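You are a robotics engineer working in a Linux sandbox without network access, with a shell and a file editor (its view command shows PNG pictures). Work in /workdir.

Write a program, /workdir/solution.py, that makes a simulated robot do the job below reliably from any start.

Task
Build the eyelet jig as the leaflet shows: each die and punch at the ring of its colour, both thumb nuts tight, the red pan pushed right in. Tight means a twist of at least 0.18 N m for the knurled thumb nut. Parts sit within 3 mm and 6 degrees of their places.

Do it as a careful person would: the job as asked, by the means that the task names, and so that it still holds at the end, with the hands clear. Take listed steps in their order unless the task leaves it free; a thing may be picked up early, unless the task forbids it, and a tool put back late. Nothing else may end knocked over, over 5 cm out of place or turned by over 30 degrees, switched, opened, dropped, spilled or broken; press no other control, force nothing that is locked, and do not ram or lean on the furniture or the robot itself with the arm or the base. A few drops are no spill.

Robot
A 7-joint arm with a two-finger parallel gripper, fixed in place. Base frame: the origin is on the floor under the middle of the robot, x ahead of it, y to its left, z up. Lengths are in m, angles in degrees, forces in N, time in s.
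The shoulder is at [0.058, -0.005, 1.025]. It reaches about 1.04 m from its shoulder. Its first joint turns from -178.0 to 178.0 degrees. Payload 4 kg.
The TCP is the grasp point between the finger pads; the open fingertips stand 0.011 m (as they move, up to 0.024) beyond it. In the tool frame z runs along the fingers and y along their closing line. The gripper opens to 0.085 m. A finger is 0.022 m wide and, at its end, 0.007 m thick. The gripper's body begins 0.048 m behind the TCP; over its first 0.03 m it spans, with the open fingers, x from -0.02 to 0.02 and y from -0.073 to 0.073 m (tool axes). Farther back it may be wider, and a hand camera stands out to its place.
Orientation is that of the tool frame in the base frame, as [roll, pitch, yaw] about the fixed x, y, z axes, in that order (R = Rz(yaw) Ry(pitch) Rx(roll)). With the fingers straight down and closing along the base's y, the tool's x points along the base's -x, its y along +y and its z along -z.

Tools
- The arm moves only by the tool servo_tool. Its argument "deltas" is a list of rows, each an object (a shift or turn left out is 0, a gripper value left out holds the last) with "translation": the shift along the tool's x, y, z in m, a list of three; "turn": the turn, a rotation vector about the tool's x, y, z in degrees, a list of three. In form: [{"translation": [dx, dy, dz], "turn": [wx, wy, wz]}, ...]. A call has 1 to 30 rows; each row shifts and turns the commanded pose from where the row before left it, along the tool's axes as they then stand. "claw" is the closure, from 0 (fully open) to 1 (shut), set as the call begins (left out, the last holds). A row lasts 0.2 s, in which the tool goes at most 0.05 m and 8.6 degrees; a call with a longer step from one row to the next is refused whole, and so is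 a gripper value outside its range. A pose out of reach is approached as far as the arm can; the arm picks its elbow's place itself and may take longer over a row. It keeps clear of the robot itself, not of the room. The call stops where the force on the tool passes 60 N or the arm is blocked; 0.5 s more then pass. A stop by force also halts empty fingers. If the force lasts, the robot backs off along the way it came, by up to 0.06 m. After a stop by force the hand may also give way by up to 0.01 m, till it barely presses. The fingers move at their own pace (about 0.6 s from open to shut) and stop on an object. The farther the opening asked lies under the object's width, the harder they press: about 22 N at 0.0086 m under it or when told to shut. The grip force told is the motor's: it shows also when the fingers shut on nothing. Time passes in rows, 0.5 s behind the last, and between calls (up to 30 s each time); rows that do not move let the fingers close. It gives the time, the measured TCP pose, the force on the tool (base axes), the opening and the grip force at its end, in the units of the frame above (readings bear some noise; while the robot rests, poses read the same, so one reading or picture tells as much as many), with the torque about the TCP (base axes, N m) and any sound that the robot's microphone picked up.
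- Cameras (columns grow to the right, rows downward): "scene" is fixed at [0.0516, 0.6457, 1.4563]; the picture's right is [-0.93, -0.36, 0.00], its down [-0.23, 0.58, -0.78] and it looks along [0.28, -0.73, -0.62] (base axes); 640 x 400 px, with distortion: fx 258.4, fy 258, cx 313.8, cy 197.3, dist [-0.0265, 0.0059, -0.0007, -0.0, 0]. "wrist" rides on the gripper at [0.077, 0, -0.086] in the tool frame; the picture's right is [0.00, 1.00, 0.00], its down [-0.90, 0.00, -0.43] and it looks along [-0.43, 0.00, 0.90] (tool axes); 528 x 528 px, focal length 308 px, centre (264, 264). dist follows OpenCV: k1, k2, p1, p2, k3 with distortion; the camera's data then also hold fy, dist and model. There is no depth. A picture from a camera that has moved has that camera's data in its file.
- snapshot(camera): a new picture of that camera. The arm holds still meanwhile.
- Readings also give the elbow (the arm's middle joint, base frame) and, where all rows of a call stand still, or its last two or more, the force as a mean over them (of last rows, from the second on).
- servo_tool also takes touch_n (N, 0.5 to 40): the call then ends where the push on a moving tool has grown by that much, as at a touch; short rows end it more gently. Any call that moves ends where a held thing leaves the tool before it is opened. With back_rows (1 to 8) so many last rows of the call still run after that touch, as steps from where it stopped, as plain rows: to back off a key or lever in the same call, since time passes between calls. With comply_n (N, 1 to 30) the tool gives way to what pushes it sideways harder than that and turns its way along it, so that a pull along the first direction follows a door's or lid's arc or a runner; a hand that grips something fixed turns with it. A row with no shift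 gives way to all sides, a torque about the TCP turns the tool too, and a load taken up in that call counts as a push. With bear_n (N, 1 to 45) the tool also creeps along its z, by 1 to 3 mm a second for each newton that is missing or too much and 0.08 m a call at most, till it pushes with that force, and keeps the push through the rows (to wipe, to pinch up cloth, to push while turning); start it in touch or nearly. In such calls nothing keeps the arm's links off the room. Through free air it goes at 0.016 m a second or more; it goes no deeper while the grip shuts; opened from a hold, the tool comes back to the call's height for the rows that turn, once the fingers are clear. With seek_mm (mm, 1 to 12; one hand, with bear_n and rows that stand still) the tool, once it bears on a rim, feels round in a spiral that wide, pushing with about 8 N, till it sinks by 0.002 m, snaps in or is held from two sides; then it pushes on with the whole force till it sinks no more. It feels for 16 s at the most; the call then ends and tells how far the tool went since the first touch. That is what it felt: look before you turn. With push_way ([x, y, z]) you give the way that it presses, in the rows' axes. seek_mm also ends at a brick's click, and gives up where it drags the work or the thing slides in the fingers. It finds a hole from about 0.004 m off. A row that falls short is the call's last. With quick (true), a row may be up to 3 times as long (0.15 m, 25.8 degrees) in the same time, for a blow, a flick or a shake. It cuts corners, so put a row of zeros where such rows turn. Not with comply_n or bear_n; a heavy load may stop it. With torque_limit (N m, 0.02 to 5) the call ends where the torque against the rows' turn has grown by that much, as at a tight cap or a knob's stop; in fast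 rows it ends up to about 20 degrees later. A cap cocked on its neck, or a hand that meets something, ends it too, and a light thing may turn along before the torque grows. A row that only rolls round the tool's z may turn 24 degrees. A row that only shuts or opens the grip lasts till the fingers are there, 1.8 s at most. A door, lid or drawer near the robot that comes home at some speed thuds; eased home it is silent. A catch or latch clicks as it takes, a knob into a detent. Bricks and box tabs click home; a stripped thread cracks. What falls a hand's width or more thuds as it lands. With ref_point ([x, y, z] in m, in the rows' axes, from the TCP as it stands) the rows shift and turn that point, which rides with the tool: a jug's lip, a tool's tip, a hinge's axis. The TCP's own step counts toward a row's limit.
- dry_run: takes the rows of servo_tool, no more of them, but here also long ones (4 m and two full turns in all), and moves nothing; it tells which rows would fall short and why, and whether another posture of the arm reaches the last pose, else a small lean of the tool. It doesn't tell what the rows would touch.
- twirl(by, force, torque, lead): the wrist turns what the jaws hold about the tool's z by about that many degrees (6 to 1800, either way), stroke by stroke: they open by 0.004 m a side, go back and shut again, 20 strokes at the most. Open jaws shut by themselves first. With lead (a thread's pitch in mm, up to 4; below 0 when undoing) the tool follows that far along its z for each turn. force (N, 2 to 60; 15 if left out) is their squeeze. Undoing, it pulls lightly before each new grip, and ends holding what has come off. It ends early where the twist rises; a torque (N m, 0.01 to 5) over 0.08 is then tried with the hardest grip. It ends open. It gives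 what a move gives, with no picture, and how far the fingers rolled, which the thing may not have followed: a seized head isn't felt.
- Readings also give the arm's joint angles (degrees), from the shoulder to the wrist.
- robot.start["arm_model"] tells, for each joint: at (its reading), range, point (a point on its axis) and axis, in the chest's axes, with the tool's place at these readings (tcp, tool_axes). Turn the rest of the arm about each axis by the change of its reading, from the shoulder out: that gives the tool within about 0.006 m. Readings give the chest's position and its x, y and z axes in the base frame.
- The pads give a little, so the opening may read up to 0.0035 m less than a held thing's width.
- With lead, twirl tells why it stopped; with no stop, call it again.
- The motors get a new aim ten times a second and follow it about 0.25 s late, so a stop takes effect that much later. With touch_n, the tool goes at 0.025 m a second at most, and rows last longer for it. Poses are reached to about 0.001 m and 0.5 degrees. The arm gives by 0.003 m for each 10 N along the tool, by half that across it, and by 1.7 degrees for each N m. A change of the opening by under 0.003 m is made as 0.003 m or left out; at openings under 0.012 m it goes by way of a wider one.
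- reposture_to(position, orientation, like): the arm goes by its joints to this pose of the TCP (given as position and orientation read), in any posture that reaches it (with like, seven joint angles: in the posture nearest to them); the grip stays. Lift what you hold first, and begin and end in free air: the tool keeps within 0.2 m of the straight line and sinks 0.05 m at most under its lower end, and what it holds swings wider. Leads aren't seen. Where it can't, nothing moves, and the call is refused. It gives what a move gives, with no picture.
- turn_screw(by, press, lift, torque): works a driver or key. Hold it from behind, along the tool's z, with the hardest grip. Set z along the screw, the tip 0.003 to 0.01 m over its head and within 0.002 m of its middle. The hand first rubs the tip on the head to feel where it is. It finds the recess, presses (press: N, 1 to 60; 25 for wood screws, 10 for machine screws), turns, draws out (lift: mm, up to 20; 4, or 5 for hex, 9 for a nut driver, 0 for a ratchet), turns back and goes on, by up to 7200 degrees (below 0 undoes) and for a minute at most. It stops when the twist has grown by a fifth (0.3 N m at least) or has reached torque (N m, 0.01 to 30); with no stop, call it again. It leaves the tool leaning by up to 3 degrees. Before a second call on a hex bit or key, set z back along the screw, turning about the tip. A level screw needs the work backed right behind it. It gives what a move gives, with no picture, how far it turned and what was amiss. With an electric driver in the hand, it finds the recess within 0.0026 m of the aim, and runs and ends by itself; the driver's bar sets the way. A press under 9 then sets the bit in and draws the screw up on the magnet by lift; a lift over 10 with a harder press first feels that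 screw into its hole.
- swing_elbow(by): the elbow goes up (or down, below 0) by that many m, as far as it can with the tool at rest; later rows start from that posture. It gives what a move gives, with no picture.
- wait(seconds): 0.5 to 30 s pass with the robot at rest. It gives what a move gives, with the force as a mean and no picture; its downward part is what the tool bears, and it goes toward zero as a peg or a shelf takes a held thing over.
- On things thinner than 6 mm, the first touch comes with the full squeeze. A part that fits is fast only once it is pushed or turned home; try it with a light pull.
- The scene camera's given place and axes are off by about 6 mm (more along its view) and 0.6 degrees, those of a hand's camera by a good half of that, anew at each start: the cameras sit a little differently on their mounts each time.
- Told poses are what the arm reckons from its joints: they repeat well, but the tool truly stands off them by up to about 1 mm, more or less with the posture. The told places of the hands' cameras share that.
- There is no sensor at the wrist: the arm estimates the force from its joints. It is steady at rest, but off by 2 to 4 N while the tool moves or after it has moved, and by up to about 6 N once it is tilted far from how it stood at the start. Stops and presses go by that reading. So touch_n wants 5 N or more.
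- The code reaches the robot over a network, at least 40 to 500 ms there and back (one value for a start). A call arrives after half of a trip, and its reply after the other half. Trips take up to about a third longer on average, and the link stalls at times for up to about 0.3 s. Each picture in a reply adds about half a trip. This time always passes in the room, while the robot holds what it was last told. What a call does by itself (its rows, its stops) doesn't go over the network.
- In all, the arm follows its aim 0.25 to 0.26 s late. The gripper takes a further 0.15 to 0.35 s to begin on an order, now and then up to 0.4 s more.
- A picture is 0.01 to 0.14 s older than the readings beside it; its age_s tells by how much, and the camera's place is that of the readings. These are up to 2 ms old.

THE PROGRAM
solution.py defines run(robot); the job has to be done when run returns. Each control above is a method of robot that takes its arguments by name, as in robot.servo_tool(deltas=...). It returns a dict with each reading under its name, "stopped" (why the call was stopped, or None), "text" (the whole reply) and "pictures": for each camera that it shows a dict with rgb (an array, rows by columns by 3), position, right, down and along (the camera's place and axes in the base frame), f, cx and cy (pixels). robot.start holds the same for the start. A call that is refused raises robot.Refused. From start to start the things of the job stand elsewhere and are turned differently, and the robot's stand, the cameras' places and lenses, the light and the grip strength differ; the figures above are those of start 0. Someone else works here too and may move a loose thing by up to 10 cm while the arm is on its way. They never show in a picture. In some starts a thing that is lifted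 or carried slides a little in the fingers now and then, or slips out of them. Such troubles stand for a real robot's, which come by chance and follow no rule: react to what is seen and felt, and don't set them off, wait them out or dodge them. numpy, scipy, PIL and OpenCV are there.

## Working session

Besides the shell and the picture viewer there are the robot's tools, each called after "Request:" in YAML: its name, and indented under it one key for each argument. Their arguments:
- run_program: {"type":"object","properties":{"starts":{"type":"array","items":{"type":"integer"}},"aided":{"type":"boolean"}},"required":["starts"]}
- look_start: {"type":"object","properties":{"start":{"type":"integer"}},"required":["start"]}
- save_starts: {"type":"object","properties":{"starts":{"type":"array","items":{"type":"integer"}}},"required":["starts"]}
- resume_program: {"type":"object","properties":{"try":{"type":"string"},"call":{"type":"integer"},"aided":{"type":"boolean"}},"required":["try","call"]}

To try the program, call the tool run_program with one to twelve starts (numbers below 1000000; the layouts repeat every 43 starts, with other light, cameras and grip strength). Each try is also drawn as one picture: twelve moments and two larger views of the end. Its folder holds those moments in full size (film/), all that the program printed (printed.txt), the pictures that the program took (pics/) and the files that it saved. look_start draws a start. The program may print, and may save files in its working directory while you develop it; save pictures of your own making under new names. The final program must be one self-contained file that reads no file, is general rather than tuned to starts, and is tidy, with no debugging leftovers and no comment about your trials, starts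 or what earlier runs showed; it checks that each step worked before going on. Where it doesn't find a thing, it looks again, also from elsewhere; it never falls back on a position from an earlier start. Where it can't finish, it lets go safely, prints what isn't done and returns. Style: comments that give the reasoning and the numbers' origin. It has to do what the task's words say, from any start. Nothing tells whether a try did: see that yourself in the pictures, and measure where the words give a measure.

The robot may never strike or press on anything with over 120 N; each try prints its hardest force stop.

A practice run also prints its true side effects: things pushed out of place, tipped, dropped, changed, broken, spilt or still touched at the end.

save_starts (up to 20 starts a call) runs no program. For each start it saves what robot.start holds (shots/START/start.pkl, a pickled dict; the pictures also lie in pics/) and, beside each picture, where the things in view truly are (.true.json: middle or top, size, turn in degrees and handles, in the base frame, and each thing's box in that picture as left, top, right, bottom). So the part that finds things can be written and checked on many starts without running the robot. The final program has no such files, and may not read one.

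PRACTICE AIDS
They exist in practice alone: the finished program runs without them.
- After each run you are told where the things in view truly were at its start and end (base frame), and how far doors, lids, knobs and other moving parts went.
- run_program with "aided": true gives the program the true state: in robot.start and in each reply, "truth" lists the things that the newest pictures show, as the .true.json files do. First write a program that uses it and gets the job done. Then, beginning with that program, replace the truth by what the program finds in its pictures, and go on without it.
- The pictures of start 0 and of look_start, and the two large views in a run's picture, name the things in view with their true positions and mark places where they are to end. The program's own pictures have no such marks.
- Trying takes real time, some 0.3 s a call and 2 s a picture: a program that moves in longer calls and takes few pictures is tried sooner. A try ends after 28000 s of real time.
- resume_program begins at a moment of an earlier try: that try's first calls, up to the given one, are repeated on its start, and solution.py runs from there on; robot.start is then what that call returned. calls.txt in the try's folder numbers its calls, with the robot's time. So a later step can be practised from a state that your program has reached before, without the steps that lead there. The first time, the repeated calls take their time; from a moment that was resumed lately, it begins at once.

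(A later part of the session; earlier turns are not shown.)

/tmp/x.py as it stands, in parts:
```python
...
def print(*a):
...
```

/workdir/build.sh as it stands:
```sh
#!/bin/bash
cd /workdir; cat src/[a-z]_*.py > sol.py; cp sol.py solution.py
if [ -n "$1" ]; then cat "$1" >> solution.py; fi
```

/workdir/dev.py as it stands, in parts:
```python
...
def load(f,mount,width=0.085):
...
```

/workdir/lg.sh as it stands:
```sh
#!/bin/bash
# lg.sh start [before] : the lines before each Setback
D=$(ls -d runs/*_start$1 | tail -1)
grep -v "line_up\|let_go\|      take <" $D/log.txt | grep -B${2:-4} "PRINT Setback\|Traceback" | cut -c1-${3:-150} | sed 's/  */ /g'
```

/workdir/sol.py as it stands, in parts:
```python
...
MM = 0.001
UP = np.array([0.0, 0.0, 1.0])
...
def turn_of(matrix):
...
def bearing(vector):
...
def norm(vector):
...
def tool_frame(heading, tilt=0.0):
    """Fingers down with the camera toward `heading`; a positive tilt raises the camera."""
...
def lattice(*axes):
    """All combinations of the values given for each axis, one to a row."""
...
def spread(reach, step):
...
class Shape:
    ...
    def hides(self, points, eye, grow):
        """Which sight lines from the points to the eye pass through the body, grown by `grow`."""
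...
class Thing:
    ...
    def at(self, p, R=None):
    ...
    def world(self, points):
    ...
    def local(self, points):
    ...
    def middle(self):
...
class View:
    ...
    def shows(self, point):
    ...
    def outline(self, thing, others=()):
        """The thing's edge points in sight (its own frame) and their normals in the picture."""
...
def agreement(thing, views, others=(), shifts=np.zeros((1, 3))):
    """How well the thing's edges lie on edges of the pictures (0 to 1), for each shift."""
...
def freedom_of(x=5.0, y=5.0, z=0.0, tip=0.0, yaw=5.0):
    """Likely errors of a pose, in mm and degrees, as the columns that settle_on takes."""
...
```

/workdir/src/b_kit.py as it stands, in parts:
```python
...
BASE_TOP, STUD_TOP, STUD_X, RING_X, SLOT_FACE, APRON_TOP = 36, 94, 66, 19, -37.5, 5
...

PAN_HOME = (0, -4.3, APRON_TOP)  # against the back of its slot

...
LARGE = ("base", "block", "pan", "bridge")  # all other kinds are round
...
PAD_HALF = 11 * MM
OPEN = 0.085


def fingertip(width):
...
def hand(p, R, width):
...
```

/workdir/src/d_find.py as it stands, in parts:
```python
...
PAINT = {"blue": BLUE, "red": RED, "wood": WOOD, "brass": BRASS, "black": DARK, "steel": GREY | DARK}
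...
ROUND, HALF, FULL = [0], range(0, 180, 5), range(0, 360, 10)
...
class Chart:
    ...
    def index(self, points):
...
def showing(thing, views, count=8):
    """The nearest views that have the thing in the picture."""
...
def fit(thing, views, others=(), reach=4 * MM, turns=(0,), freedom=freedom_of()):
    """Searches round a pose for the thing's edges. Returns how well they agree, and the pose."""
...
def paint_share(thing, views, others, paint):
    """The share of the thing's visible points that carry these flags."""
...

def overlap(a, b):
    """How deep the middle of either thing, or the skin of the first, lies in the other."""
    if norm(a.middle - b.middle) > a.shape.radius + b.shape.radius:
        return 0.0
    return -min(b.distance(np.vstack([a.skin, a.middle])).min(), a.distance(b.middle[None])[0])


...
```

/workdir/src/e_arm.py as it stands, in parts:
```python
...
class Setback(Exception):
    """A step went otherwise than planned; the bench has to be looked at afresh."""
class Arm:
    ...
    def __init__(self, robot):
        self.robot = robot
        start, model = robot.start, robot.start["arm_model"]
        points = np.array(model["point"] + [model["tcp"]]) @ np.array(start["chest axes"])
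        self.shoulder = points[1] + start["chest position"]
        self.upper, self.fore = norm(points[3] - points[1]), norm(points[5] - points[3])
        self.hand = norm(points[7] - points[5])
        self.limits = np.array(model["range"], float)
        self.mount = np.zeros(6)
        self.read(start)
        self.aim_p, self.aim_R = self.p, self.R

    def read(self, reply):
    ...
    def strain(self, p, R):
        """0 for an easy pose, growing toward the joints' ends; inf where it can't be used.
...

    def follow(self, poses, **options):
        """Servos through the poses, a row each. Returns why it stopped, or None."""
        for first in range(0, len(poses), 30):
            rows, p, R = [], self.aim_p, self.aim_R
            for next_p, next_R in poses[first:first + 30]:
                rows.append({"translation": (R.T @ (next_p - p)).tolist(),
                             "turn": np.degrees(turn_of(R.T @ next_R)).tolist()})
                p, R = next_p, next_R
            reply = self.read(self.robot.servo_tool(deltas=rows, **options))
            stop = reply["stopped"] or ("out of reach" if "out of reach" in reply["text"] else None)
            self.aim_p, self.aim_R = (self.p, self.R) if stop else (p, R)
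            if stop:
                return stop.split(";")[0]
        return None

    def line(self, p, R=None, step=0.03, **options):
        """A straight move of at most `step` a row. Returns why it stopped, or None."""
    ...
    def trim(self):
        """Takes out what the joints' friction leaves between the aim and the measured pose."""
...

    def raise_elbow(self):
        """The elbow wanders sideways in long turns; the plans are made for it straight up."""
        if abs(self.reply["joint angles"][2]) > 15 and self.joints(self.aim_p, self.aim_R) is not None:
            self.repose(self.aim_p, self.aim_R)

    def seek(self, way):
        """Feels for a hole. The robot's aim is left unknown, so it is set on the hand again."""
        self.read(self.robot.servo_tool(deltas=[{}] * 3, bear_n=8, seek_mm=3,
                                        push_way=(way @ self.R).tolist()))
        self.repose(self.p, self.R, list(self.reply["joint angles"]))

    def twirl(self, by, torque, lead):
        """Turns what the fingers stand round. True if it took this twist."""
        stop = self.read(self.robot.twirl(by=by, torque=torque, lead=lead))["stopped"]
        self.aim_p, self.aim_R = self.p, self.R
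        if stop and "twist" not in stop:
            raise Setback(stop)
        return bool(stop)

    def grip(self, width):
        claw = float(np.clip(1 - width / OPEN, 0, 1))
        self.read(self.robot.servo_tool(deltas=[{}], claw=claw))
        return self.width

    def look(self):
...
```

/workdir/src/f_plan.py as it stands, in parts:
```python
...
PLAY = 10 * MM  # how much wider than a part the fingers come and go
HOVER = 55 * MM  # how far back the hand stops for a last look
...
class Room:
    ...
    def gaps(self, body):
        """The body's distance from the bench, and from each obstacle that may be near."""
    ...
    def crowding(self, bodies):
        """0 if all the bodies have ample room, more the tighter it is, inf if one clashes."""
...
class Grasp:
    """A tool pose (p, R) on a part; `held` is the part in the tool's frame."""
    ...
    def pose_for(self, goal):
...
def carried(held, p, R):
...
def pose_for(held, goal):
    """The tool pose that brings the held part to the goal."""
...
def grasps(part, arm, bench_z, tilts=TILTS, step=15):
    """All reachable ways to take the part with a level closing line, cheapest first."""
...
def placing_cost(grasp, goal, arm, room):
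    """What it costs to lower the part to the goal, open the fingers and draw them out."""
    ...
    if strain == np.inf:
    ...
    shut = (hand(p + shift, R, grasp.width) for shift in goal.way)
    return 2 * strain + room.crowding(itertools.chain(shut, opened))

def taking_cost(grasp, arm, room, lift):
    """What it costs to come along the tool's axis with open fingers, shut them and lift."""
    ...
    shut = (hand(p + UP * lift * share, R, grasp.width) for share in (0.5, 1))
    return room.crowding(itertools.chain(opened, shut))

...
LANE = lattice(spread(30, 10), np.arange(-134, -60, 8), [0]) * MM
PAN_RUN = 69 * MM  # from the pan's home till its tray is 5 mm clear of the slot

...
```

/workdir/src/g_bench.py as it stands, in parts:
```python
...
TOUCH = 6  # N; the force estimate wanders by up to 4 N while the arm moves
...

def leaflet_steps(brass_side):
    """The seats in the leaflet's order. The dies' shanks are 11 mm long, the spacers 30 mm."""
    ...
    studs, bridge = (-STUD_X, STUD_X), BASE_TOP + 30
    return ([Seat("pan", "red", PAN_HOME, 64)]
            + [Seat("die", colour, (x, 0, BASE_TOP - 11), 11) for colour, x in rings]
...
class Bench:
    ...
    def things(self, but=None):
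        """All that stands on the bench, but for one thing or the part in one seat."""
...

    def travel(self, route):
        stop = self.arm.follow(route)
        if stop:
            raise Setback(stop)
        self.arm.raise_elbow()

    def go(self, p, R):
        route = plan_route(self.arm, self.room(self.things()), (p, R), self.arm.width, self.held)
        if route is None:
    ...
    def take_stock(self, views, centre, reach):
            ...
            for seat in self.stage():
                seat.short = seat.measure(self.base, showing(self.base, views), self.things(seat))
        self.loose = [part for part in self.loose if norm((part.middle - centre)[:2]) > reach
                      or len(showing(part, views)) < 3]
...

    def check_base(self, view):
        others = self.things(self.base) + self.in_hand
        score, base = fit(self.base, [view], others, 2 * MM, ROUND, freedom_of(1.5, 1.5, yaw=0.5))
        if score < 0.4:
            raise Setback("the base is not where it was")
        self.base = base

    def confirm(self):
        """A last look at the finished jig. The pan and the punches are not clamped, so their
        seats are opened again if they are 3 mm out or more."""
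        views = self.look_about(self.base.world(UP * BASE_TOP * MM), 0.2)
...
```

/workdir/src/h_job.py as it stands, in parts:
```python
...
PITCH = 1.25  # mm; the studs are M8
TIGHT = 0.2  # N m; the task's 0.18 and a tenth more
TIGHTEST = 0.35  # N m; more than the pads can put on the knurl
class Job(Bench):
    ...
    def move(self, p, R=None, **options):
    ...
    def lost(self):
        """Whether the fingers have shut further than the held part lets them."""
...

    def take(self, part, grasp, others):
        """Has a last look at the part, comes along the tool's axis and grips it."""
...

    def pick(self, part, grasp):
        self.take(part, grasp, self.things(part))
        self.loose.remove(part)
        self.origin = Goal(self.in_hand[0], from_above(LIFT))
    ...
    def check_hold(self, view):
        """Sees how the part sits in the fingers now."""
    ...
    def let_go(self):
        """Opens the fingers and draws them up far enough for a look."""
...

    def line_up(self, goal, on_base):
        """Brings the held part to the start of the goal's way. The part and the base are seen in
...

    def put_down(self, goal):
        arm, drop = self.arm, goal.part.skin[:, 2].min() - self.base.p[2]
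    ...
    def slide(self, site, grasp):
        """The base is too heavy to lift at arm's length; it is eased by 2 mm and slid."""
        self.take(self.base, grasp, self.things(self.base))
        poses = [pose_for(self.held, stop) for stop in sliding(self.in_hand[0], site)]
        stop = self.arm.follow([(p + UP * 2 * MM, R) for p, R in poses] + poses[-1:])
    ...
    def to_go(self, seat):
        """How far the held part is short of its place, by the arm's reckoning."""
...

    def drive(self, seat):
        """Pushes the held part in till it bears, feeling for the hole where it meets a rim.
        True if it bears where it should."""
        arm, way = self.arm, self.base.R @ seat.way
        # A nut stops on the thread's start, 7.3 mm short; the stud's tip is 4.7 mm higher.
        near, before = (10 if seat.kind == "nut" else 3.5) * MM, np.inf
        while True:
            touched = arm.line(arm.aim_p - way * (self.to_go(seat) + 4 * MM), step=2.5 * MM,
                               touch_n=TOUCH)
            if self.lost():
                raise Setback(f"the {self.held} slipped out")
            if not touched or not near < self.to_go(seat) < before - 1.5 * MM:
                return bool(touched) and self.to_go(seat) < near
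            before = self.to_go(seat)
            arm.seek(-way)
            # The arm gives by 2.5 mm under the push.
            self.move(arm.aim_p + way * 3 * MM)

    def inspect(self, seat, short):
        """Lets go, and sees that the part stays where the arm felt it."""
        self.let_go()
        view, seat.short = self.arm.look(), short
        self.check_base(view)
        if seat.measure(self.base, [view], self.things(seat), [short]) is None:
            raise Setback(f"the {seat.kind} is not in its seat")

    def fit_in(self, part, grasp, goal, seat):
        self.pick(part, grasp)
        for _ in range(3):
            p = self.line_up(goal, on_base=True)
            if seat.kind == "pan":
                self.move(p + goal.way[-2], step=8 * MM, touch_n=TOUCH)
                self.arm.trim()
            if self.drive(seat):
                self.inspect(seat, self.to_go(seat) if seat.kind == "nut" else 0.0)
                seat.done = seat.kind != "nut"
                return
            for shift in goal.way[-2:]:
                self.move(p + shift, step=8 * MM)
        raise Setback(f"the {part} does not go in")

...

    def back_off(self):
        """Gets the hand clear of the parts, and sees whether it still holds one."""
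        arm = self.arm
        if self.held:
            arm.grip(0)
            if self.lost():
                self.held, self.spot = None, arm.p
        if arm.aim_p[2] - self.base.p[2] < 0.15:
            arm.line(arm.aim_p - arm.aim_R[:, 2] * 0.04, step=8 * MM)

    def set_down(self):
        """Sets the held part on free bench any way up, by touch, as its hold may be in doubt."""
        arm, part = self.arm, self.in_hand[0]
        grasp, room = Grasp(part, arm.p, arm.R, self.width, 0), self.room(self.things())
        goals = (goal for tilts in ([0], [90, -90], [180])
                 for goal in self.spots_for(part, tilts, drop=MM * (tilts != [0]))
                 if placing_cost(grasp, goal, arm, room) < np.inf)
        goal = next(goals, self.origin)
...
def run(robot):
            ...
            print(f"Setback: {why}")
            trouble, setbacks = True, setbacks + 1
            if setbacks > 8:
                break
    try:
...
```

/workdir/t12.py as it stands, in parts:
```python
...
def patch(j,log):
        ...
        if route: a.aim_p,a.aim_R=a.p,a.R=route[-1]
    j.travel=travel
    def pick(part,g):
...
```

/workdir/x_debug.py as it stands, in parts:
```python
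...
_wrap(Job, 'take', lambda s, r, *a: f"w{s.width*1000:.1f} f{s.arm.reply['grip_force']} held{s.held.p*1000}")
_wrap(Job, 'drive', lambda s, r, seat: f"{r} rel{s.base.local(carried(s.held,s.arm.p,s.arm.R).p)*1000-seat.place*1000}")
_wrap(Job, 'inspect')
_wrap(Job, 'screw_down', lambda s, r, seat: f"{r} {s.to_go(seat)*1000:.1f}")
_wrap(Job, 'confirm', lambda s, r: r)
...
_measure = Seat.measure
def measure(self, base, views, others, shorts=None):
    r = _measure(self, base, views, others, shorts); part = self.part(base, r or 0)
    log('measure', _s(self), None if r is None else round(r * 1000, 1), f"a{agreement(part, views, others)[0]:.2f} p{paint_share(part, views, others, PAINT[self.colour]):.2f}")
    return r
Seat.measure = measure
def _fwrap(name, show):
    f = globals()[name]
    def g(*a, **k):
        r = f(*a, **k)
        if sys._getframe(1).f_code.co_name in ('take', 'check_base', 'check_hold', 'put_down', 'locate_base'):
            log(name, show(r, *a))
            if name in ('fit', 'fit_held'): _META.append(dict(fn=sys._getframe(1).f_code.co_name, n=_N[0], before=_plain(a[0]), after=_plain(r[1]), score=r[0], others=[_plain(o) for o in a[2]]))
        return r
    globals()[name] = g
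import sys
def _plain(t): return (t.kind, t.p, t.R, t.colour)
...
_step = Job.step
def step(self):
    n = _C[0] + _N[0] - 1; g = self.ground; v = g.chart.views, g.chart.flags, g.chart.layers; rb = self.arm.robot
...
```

```bash
cd /workdir && for s in 48 55 71; do echo "== $s"; grep -A3 " drive " runs/018_start$s/log.txt | grep -- "-> " | sed 's/  */ /g' | cut -d' ' -f3- | tr '\n' ';'; echo; grep -c "seek" runs/018_start$s/moves.txt; grep -A9 " screw_down " runs/018_start$s/log.txt | grep "rolled\|->" | sed 's/  */ /g; s/F \[[^]]*\]//; s/stopped: the twist.*/TW/' | cut -c1-90 | tr '\n' ';'; echo; grep -h " fit [a-z ]* [0-9]" runs/018_start$s/log.txt | grep -v base | sed 's/  */ /g' | sed 's/.*fit //; s/ d\[.*//' | tr '\n' ';'; echo;  grep -h "fit_held" runs/018_start$s/log.txt | sed 's/  */ /g' | sed 's/.*fit_held //; s/ turn\[0. 0. 0.\]//' | tr '\n' ';'; echo; done
```

```text
== 48
-> True rel[-0. -0.7 0.3];-> True rel[ 0.1 -0.2 0.8];-> True rel[-0.7 -0.3 0.1];-> False rel[ 0.5 -0.1 -0.1];-> False rel[ 0.4 -0. -0.1];-> True rel[ 0.8 0.4 -0.4];-> True rel[-0.3 0.7 0.4];-> True rel[-1. -0.4 7. ];True rel[ 0.2 -0.2 7.4];True rel[0. 0.5 0.7];True rel[ 0.1 -0.1 0.2];
1
1066.0 ! [652.6 90.1 851.9]  ['fingers rolled: 820.0', 'strokes: 6'];1138.3 ! [652.7 90.4 848.8]  ['fingers rolled: 900.0', 'strokes: 6'];1190.8 ! [653.3 90.3 847.3]  ['fingers rolled: 448.0', 'strokes: 5', 'TW;1205.6 ! [652.4 90.8 847. ]  ['fingers rolled: 45.0', 'strokes: 2'];1205.6 -> True -0.8;1308.6 ! [630.1 -39.4 852.7]  ['fingers rolled: 820.0', 'strokes: 6'];1380.2 ! [629.5 -39.4 849. ]  ['fingers rolled: 900.0', 'strokes: 6'];1433.5 ! [629.6 -39.7 847. ]  ['fingers rolled: 489.0', 'strokes: 5', 'TW;1448.3 ! [629.6 -39.5 846.7]  ['fingers rolled: 45.0', 'strokes: 2'];1448.3 -> True -1.2;1497.1 ! [629.7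 -39.1 847.4]  ['fingers rolled: 0.0', 'strokes: 2', 'TW;1511.2 ! [630. -39.3 847. ]  ['fingers rolled: 45.0', 'strokes: 2'];1511.2 -> True -1.1;
pan 0.86;brass die 0.84;black die 0.75;black die 0.14;black die 0.76;black die 0.77;black die 0.77;black die 0.77;black die 0.78;black die 0.76;spacer 0.82;spacer 0.83;bridge 0.94;nut 0.68;nut 0.72;nut 0.66;nut 0.50;nut 0.64;brass punch 0.77;black punch 0.82;
pan 0.86 d[-0. -0.1 1.8];brass die 0.66 d[ 0.5 0.6 -0. ];black die 0.58 d[0.3 0.4 0. ];black die 0.76 d[-0.2 0.6 0.1];black die 0.72 d[ 0.2 0.4 -0. ];black die 0.74 d[0.3 0.5 0.1];black die 0.75 d[0.6 0.5 0.2];black die 0.70 d[0.2 0.4 0. ];black die 0.73 d[0.1 0.4 0. ];black die 0.73 d[-0. 0.3 0. ];black die 0.74 d[ 0.5 -0.3 0.1];spacer 0.66 d[ 0.2 0.1 -0.2];spacer 0.63 d[-0.3 -0.1 0.1];spacer 0.62 d[-0.4 0.1 0. ];spacer 0.63 d[0.3 0.4 0.2];bridge 0.78 d[ 0.4 0.3 -0.3];nut 0.61 d[-0.5 -0.3 -0.1];nut 0.49 d[-0.7 0.3 -0.2];brass punch 0.79 d[-0.3 0. -0.8];black punch 0.78 d[ 0.6 0.3 -0.2];
== 55
-> True rel[ 0. -1.5 0.4];-> False rel[ 0.5 -0. -0.4];-> True rel[ 0.6 0.3 -0.3];-> True rel[-0.3 0.1 0.6];-> True rel[ 0.1 -0.1 -0.2];-> True rel[0.3 0.3 0. ];-> True rel[-0.7 -0.2 0.6];-> True rel[0.2 0.5 6.9];-> True rel[ 0.3 -0.1 7.2];True rel[-0.5 1.3 0.3];True rel[0.3 0.9 0.7];
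0
 654.9 ! [721.9 166. 851.1]  ['fingers rolled: 790.0', 'strokes: 5']; 727.2 ! [721.9 166. 849.1]  ['fingers rolled: 910.0', 'strokes: 6']; 778.7 ! [721.3 166.1 846.7]  ['fingers rolled: 451.0', 'strokes: 5', 'TW; 793.7 ! [722. 165.3 846.6]  ['fingers rolled: 45.0', 'strokes: 2']; 793.7 -> True -0.7; 903.8 ! [722. 33.9 853. ]  ['fingers rolled: 810.0', 'strokes: 6']; 975.9 ! [721.6 34.1 850.6]  ['fingers rolled: 900.0', 'strokes: 6'];1027.5 ! [721.6 34. 850.4]  ['fingers rolled: 450.0', 'strokes: 5', 'TW;1035.0 ! [721.5 34. 850.3]  ['fingers rolled: 45.0', 'strokes: 1'];1035.0 -> True 2.2;
pan 0.85;brass die 0.67;black die 0.84;brass die 0.81;spacer 0.82;spacer 0.85;bridge 0.94;nut 0.70;nut 0.71;nut 0.72;nut 0.55;brass punch 0.77;black punch 0.78;
pan 0.86 d[ 0.1 -0.2 1.2];brass die 0.00 d[0. 0. 0.];black die 0.60 d[ 0.9 -0.2 0.2];black die 0.60 d[-1. 0.1 -0.1];brass die 0.70 d[-0.4 -0.1 -0.5];spacer 0.71 d[-0.4 -0.5 0. ];spacer 0.71 d[-0. -0.6 -0. ];bridge 0.80 d[ 0.1 -0. -0.7];nut 0.69 d[-0.3 -0.7 -0.1];nut 0.62 d[ 0.6 -0.2 0.1];brass punch 0.65 d[-0. -0.9 -0.3];black punch 0.69 d[-0.5 -0.1 -0.7];
== 71
-> True rel[ 0.2 -0.8 0. ];-> True rel[-0.2 0.5 -0. ];-> True rel[ 0.3 -0.1 0. ];-> True rel[-0. 0.2 0.2];-> True rel[-0.4 -0.2 0.1];-> True rel[-0.1 -0.1 -0.2];-> True rel[-0.7 0.8 0.7];-> True rel[-0.1 0.1 7.1];-> True rel[ 0.4 -0.7 7.4];True rel[-0.1 -0.1 0.6];True rel[-0.2 0.6 0.1];
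0
 542.0 ! [672.3 166.6 853.8]  ['fingers rolled: 810.0', 'strokes: 6']; 601.7 ! [672.6 166.6 850.8]  ['fingers rolled: 730.0', 'strokes: 5']; 658.4 ! [671.9 166.6 849. ]  ['fingers rolled: 592.0', 'strokes: 5']; 672.7 ! [672.5 166.2 848.4]  ['fingers rolled: 42.0', 'strokes: 2', 'TW; 687.5 ! [672.6 165.6 847.3]  ['fingers rolled: 45.0', 'strokes: 2']; 687.5 -> True -2.1; 786.3 ! [672. 34.5 852.8]  ['fingers rolled: 800.0', 'strokes: 5']; 845.4 ! [671.9 34.6 850.1]  ['fingers rolled: 730.0', 'strokes: 5']; 901.7 ! [671.5 34.3 847.5]  ['fingers rolled: 626.0', 'strokes: 5']; 914.2 ! [671.6 34.5 847.5]  ['fingers rolled: 11.0', 'strokes: 2', 'TW; 926.1 ! [672. 35.3 847.5]  ['fingers rolled: 1.0', 'strokes: 2', 'TW; 926.1 -> True -1.1; 981.8 ! [671.9 34.3 849.3]  ['fingers rolled: 22.0', 'strokes: 2', 'TW; 995.6 ! [671.4 33.8 849.9]  ['fingers rolled: 33.0', 'strokes: 2', 'TW; 995.6 -> True 0.5;
spacer 0.82;spacer 0.74;brass die 0.67;brass die 0.83;pan 0.82;black die 0.83;black die 0.69;brass die 0.83;spacer 0.83;spacer 0.82;bridge 0.94;nut 0.01;nut 0.69;nut 0.77;nut 0.72;nut 0.61;nut 0.50;brass punch 0.75;black punch 0.70;
spacer 0.66 d[-0.7 -0.1 0.4];brass die 0.81 d[-0.7 -0.2 -0. ];pan 0.87 d[-0.6 0.2 1.1];black die 0.69 d[0.3 0.4 0. ];brass die 0.70 d[ 0.3 0.2 -0.1];spacer 0.71 d[-0.2 0.2 0.1];spacer 0.68 d[-0.2 0. 0.2];bridge 0.84 d[-0.2 1. -0.4];nut 0.65 d[0.1 0.2 0.3];nut 0.51 d[-0.1 0. -0.2];brass punch 0.75 d[ 0.4 0. -0.7];black punch 0.76 d[-0.7 -0.1 -0.2];
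```

```bash
cd /workdir && ls runs/018_start55 | grep -v "^v[0-9]\|^state" ; ls runs/018_start55/film; python3 -c "
import json; d=json.load(open('shots/12/pics/000_scene.true.json')); print({k:(v if k!='things' else [t for t in v if 'pan' in t['name'] or 'base' in t['name']]) for k,v in d.items()})" | cut -c1-1200
```

```text
calls.txt
film
film.png
ground.pk
log.txt
meta.pk
moves.txt
pics
printed.txt
solution.py
00_0s.png
01_35s.png
02_60s.png
03_121s.png
04_167s.png
05_221s.png
06_282s.png
07_360s.png
08_445s.png
09_655s.png
10_904s.png
11_1137s.png
{'time_s': 0.0, 'things': [{'name': 'eyelet jig base', 'centre': [0.71, 0.1, 0.787], 'size': [0.17, 0.1, 0.094], 'yaw': -90.0, 'tilt': 0, 'foot_top_z': [0.74, 0.834], 'box': [297, 258, 341, 305]}, {'name': 'slug pan', 'centre': [0.591, 0.18, 0.747], 'size': [0.058, 0.087, 0.015], 'yaw': 53.0, 'tilt': 0, 'foot_top_z': [0.74, 0.755], 'box': [265, 283, 289, 297]}]}
```

View /workdir/runs/018_start55/film.png

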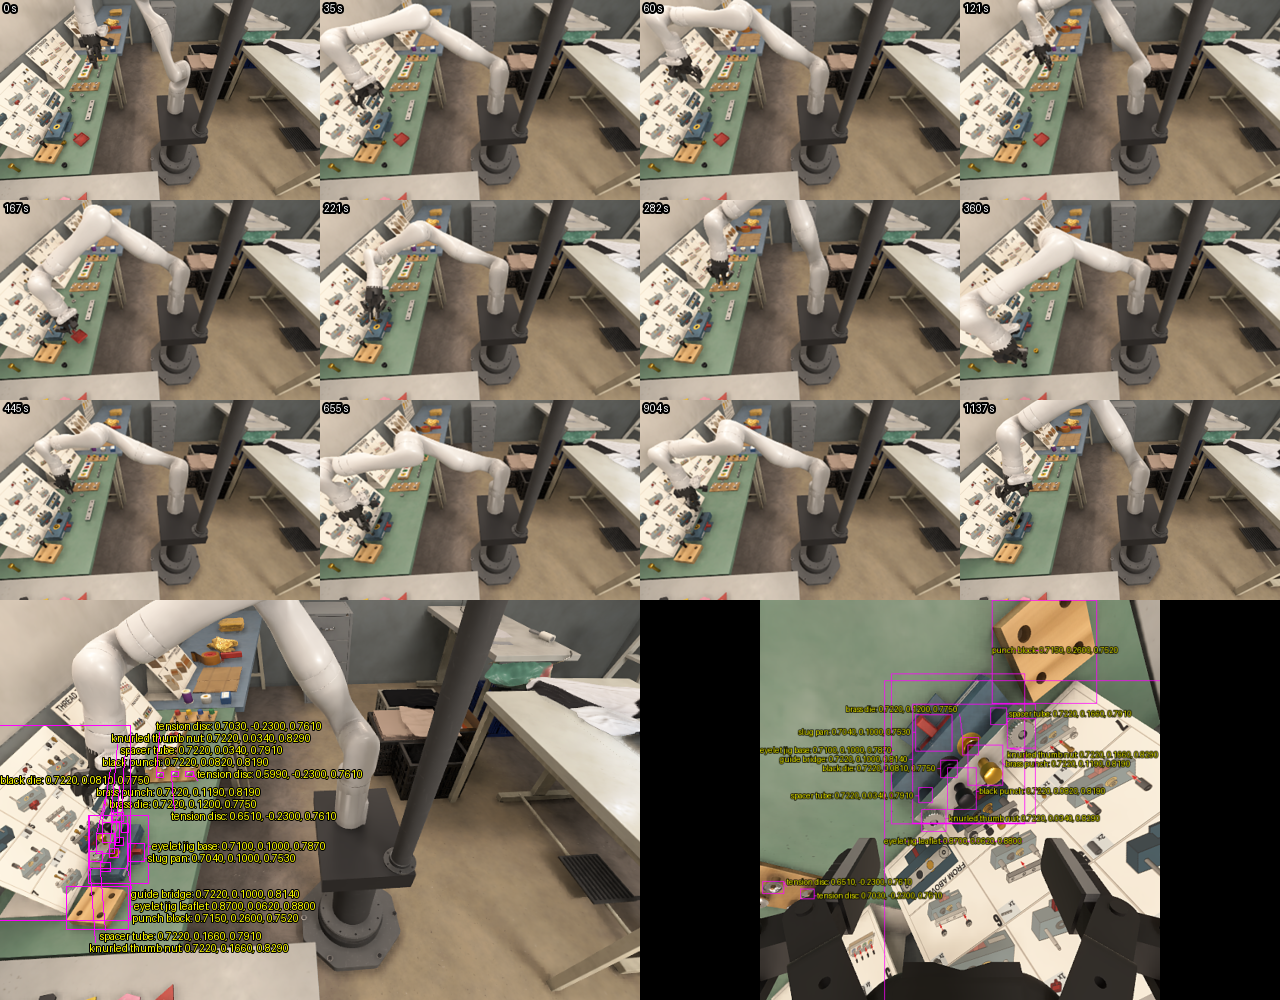

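```bash
cd /workdir && cat > ed.py <<'EOF'
def sub(path, a, b):
    path = '/workdir/' + (path if '/' in path or path.startswith('x_') else 'src/' + path)
    s = open(path).read()
    assert s.count(a) == 1, (path, s.count(a), a[:60])
    open(path, 'w').write(s.replace(a, b))
def between(path, a, b, new):
    """replace from the start of a up to (not including) b"""
    path = '/workdir/' + (path if '/' in path or path.startswith('x_') else 'src/' + path)
    s = open(path).read()
    assert s.count(a) == 1, (path, s.count(a), a[:60])
    i = s.index(a); j = s.index(b, i + len(a)) if b else len(s)
    open(path, 'w').write(s[:i] + new + s[j:])
EOF
python3 - <<'EOF'
from ed import *
sub('b_kit.py', "(0, -4.3, APRON_TOP)", "(0, -5.2, APRON_TOP)")
sub('f_plan.py', "PAN_RUN = 69 * MM", "PAN_RUN = 68 * MM")
sub('g_bench.py', 'PAN_HOME, 64)', 'PAN_HOME, 63)')
between('e_arm.py', "    def raise_elbow(self):", "    def seek(self", '''    def raise_elbow(self):
        """The elbow wanders sideways in long turns; the plans are made for it straight up."""
        for _ in range(3):
            if abs(self.reply["joint angles"][2]) > 20:
                self.read(self.robot.swing_elbow(by=0.3))

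''')
between('e_arm.py', "    def twirl(self", "    def grip(self", '''    def twirl(self, by, torque, lead):
        """Turns what the fingers stand round. Returns how far, and whether it took this twist."""
        reply = self.read(self.robot.twirl(by=by, torque=torque, lead=lead))
        self.aim_p, self.aim_R = self.p, self.R
        if reply["stopped"] and "twist" not in reply["stopped"]:
            raise Setback(reply["stopped"])
        return reply["fingers rolled"], bool(reply["stopped"])

''')
sub('e_arm.py', '''        self.mount = np.zeros(6)
''', '''        self.mount = np.zeros(6)
        self.mishaps = []  # the poses at which something went wrong
''')
sub('e_arm.py', '''    def follow(self, poses, **options):''', '''    def shyness(self, p, R):
        """A cost for poses like those that went wrong, so that another way is tried."""
        return 4 * sum(norm(p - there) < 0.09 and norm(R - turn) < 0.5 for there, turn in self.mishaps)

    def follow(self, poses, **options):''')
sub('f_plan.py', "    return 2 * strain + room.crowding(itertools.chain(shut, opened))", "    return 2 * strain + arm.shyness(p, R) + room.crowding(itertools.chain(shut, opened))")
sub('f_plan.py', "    return room.crowding(itertools.chain(opened, shut))", "    return arm.shyness(p, R) + room.crowding(itertools.chain(opened, shut))")
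sub('d_find.py', '''def overlap(a, b):''', '''def recognised(score, part, views, others):
    """Edges that agree well are proof enough; else the part's colour has to be there too."""
    return score > 0.62 or score > 0.45 and paint_share(part, views, others, PAINT[part.colour]) > 0.3


def overlap(a, b):''')
between('g_bench.py', "    def measure(self", "def leaflet_steps", '''    def measure(self, base, views, others, shorts=None):
        """The likeliest of these values of `short` by the pictures, or None if no part shows.
        A part has about 0.7 mm of play in its seat."""
        shorts = np.arange(-2 * MM, self.entry + 20 * MM, MM) if shorts is None else shorts
        play = lattice(*[spread(0.7 * MM, 0.7 * MM)] * 2, [0]) @ base.R.T
        play = play[np.abs(play @ base.R @ self.way) < 1e-6]
        scores = [agreement(self.part(base, short), views, others, play).max() for short in shorts]
        short = shorts[np.argmax(scores)]
        # A nut's knurl and its like colour hide its edges against the bridge.
        score = max(scores) + 0.15 * (self.kind == "nut")
        there = recognised(score, self.part(base, short), views, others)
        return max(short, 0.0) if there and short < self.entry - 1.5 * MM else None


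''')
between('g_bench.py', "    def travel(self", "    def go(self", '''    def travel(self, route):
        for first in range(0, len(route), 30):
            stop = self.arm.follow(route[first:first + 30])
            if stop:
                raise Setback(stop)
            self.arm.raise_elbow()

''')
sub('g_bench.py', '''                seat.short = seat.measure(self.base, showing(self.base, views), self.things(seat))
        self.loose''', '''                # A nut that was felt on its stud can't have left it.
                if seat.kind != "nut" or seat.short is None:
                    seat.short = seat.measure(self.base, showing(self.base, views), self.things(seat))
        self.loose''')
between('g_bench.py', "    def check_base(self", "    def confirm", '''    def check_base(self, view):
        """Sees that the base is where it was, unless the hand hides it."""
        others = self.things(self.base) + self.in_hand
        if len(view.outline(self.base, others)[0]) > 40:
            score, base = fit(self.base, [view], others, 2 * MM, ROUND, freedom_of(1.5, 1.5, yaw=0.5))
            if score < 0.4:
                raise Setback("the base is not where it was")
            self.base = base

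''')
between('h_job.py', "    def take(self", "    def pick(self", '''    def hover(self, grasp):
        """Goes to where the fingers start toward a part, and has a last look."""
        self.spot = grasp.p
        self.go(grasp.p - grasp.R[:, 2] * HOVER, grasp.R)
        self.arm.grip(grasp.width + PLAY)
        return self.arm.look()

    def sight(self, part, grasp):
        """The part where it is now, seen from the hover."""
        view, others = self.hover(grasp), self.things(part)
        upright = part.kind not in LARGE and abs(part.R[2, 2]) > 0.99
        score, found = fit(carried(grasp.held, grasp.p, grasp.R), [view], others, 4 * MM,
                           ROUND if upright else spread(4, 2), freedom_of(3, 3, yaw=0 if upright else 3))
        if not recognised(score, found, [view], others):
            raise Setback(f"the {part} is not where it was")
        return found

    def take(self, part, grasp):
        """Comes along the tool's axis and grips the part."""
        arm = self.arm
        p, R = grasp.pose_for(part)
        self.move(p - R[:, 2] * HOVER * 0.7, R)
        arm.trim()
        self.move(p, step=4 * MM, touch_n=TOUCH + 2)
        arm.trim()
        self.width = arm.grip(0)
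        # The pads give by up to 3.5 mm.
        if not -4 * MM < self.width - grasp.width < 2.5 * MM:
            arm.grip(grasp.width + PLAY)
            raise Setback(f"the fingers missed the {part}")
        # The fingers have drawn the part to their middle.
        held = part.at((part.p - arm.p) @ arm.R, grasp.held.R)
        self.held = held.at(np.r_[held.p[0], grasp.held.p[1], held.p[2]])

''')
sub('h_job.py', "        self.take(part, grasp, self.things(part))\n", "        self.take(self.sight(part, grasp), grasp)\n")
sub('h_job.py', "        self.take(self.base, grasp, self.things(self.base))\n", "        self.take(self.sight(self.base, grasp), grasp)\n")
between('h_job.py', "    def line_up(self", "    def put_down", '''    def vantage(self, p, R):
        """How far above this pose the camera sees the held part past the studs."""
        for rise in (0, 0.02, 0.04, 0.06):
            part, eye = carried(self.held, p + UP * rise, R), p + UP * rise + R @ CAMERA
            hidden = self.base.shape.hides(self.base.local(part.skin), self.base.local(eye), 2 * MM)
            if hidden.mean() < 0.2 and self.arm.strain(p + UP * rise, R) < np.inf:
                return UP * rise
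        return UP * 0

    def line_up(self, goal, on_base):
        """Brings the held part to the start of the goal's way. The part and the base are seen in
        one picture, so that the camera's remaining error cancels."""
        arm, was = self.arm, self.base
        self.spot = goal.part.middle
        p, R = pose_for(self.held, goal.part)
        above = goal.way[-1] + self.vantage(p + goal.way[-1], R)
        self.go(p + above, R)
        for _ in range(3):
            view = arm.look()
            self.check_hold(view)
            part = goal.part
            if on_base:
                self.check_base(view)
                part = part.at(self.base.world(was.local(part.p)), self.base.R @ was.R.T @ part.R)
            p, R = pose_for(self.held, part)
            shift, turn = norm(p + above - arm.p), norm(turn_of(R @ arm.R.T))
            if turn > 0.05:
                grasp = Grasp(carried(self.held, p, R), p, R, self.width, 0)
                if placing_cost(grasp, goal, arm, self.room(self.things())) == np.inf:
                    raise Setback(f"the {self.held} has turned in the fingers")
            self.move(p + above, R, step=5 * MM)
            if shift < 2.5 * MM and turn < 0.03:
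                break
            arm.trim()
        if above[2] > goal.way[-1][2]:
            self.move(p + goal.way[-1], step=5 * MM, touch_n=TOUCH)
        arm.trim()
        return p

''')
sub('b_kit.py', "OPEN = 0.085\n", "OPEN = 0.085\nCAMERA = np.array([0.077, 0.0, -0.086])\n")
between('h_job.py', "    def drive(self", "    def step(self", '''    def drive(self, seat):
        """Pushes the held part in till it bears, feeling for the hole where it meets a rim.
        Returns how far short of its place it bears, or None if that isn't where it should."""
        arm, way, before = self.arm, self.base.R @ seat.way, np.inf
        # A nut stops on the thread's start, 7.3 mm short; the stud's tip is 4.7 mm higher.
        near = {"nut": 10, "pan": 2}.get(seat.kind, 3.5) * MM
        while True:
            # A leaning hand gives way before the force is up, and then just falls behind its aim.
            arm.line(arm.aim_p - way * (self.to_go(seat) + 5 * MM), step=2.5 * MM, touch_n=TOUCH)
            short = self.to_go(seat)
            if self.lost():
                raise Setback(f"the {self.held} slipped out")
            if not near < short < before - 1.5 * MM:
                break
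            arm.seek(-way)
            # The arm gives by 2.5 mm under the push.
            self.move(arm.aim_p + way * 3 * MM)
            before = short
        behind = (arm.p - arm.aim_p) @ way
        if behind > MM:
            self.move(arm.aim_p + way * behind)
        return short if -3.5 * MM < short < near else None

    def inspect(self, seat, short):
        """Lets go, and sees that the part stays where the arm felt it. A nut is only felt."""
        self.let_go()
        view, seat.short = self.arm.look(), short
        self.check_base(view)
        others = self.things(seat)
        in_sight = len(view.outline(seat.part(self.base), others)[0]) > 25
        if seat.kind != "nut" and in_sight and seat.measure(self.base, [view], others, [0]) is None:
            raise Setback(f"the {seat.kind} is not in its seat")

    def fit_in(self, part, grasp, goal, seat):
        self.pick(part, grasp)
        for _ in range(3):
            p = self.line_up(goal, on_base=True)
            if seat.kind == "pan":
                self.move(p + goal.way[-2], step=8 * MM, touch_n=TOUCH)
                self.arm.trim()
            short = self.drive(seat)
            if short is not None:
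                self.inspect(seat, short if seat.kind == "nut" else 0.0)
                seat.done = seat.kind != "nut"
                return
            for shift in goal.way[-2:]:
                self.move(p + shift, step=8 * MM)
        raise Setback(f"the {part} does not go in")

    def fasten(self, seat):
        """Grips a part that is in its seat but not home, and turns or pushes it home."""
        arm, part, room = self.arm, seat.part(self.base, seat.short), self.room(self.things(seat))
        costs = [(grasp.cost + taking_cost(grasp, arm, room, 0) + norm(grasp.R - arm.R) / 4, grasp)
                 for grasp in grasps(part, arm, part.p[2], [0])]
        cost, grasp = min(costs, key=lambda pair: pair[0], default=(np.inf, None))
        if cost == np.inf:
            raise Setback(f"the {part} is out of reach")
        self.check_base(self.hover(grasp))
        short, seat.short = seat.short, None
        self.take(seat.part(self.base, short).at(seat.part(self.base, short).p,
                                                 grasp.R @ grasp.held.R), grasp)
        seat.short = short
        try:
            home = self.screw_down(seat) if seat.kind == "nut" else self.drive(seat) is not None
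        except Setback:
            home = False
        if not home:
            self.let_go()
            raise Setback(f"the {part} does not go home")
        self.inspect(seat, 0.0)
        seat.done = True

    def screw_down(self, seat):
        """Runs the nut down, counting its turns. True if it took the twist, on the bridge."""
        arm = self.arm
        for _ in range(6):
            # The hand follows the thread down to the reckoned end, and no further.
            turns = seat.short / MM / PITCH
            by, lead = (min(turns * 360 + 120, 1080), PITCH) if turns > 0.25 else (360, 0)
            rolled, tight = arm.twirl(by, TIGHT, lead)
            seat.short = max(seat.short - rolled / 360 * PITCH * MM, 0.0)
            # The hand drifts by a millimetre or two in each call.
            self.move(seat.part(self.base, seat.short).p - arm.R @ self.held.p)
            arm.trim()
            if tight:
                arm.twirl(45, TIGHTEST, 0)
                return seat.short < 2 * MM
        return False

''')
between('h_job.py', "    def back_off(self", "    def set_down", '''    def back_off(self):
        """Sees whether the hand still holds its part, and draws it up or back, whichever is freer."""
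        arm, room = self.arm, self.room(self.things())
        if self.held:
            arm.grip(0)
            if self.lost():
                self.held, self.spot = None, arm.p

        def freedom(way):
            return min(room.gaps(hand(arm.p + way * far, arm.R, arm.width)).min()
                       for far in (0.01, 0.02, 0.03, 0.04))

        if arm.aim_p[2] - self.base.p[2] < 0.15:
            way = max((UP, -arm.aim_R[:, 2]), key=freedom)
            arm.line(arm.aim_p + way * 0.04, step=4 * MM, touch_n=TOUCH + 2)

''')
sub('h_job.py', '''            trouble, setbacks = True, setbacks + 1
''', '''            trouble, setbacks = True, setbacks + 1
            job.arm.mishaps.append((job.arm.p, job.arm.R))
''')
sub('x_debug.py', "('take', 'check_base'", "('sight', 'check_base'")
sub('x_debug.py', '''lambda s, r, seat: f"{r} {s.to_go(seat)*1000:.1f}")''', '''lambda s, r, seat: f"{r} {seat.short*1000:.1f}")''')
sub('x_debug.py', '''lambda s, r, seat: f"{r} rel''', '''lambda s, r, seat: f"{r is not None} rel''')
EOF
./build.sh x_debug.py && python3 -c "import sol" && sed -i 's/j.travel=travel/j.travel=travel/' t12.py
```

```text
(no output)
```

```bash
cd /workdir && python3 - <<'EOF'
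from ed import *
sub('h_job.py', '''            self.move(seat.part(self.base, seat.short).p - arm.R @ self.held.p)
            arm.trim()
            if tight:
                arm.twirl(45, TIGHTEST, 0)
                return seat.short < 2 * MM
''', '''            self.move(seat.part(self.base, seat.short).p + UP * self.held.p[2],
                      tool_frame(bearing(arm.R[:, 0])))
            arm.trim()
            if tight and seat.short < 2 * MM:
                arm.twirl(45, TIGHTEST, 0)
                return True
''')
sub('h_job.py', '''        self.take(seat.part(self.base, short).at(seat.part(self.base, short).p,
                                                 grasp.R @ grasp.held.R), grasp)
''', '''        self.take(part.at(seat.part(self.base, short).p, grasp.R @ grasp.held.R), grasp)
''')
EOF
./build.sh x_debug.py && python3 -c "import sol"
```

```text
(no output)
```

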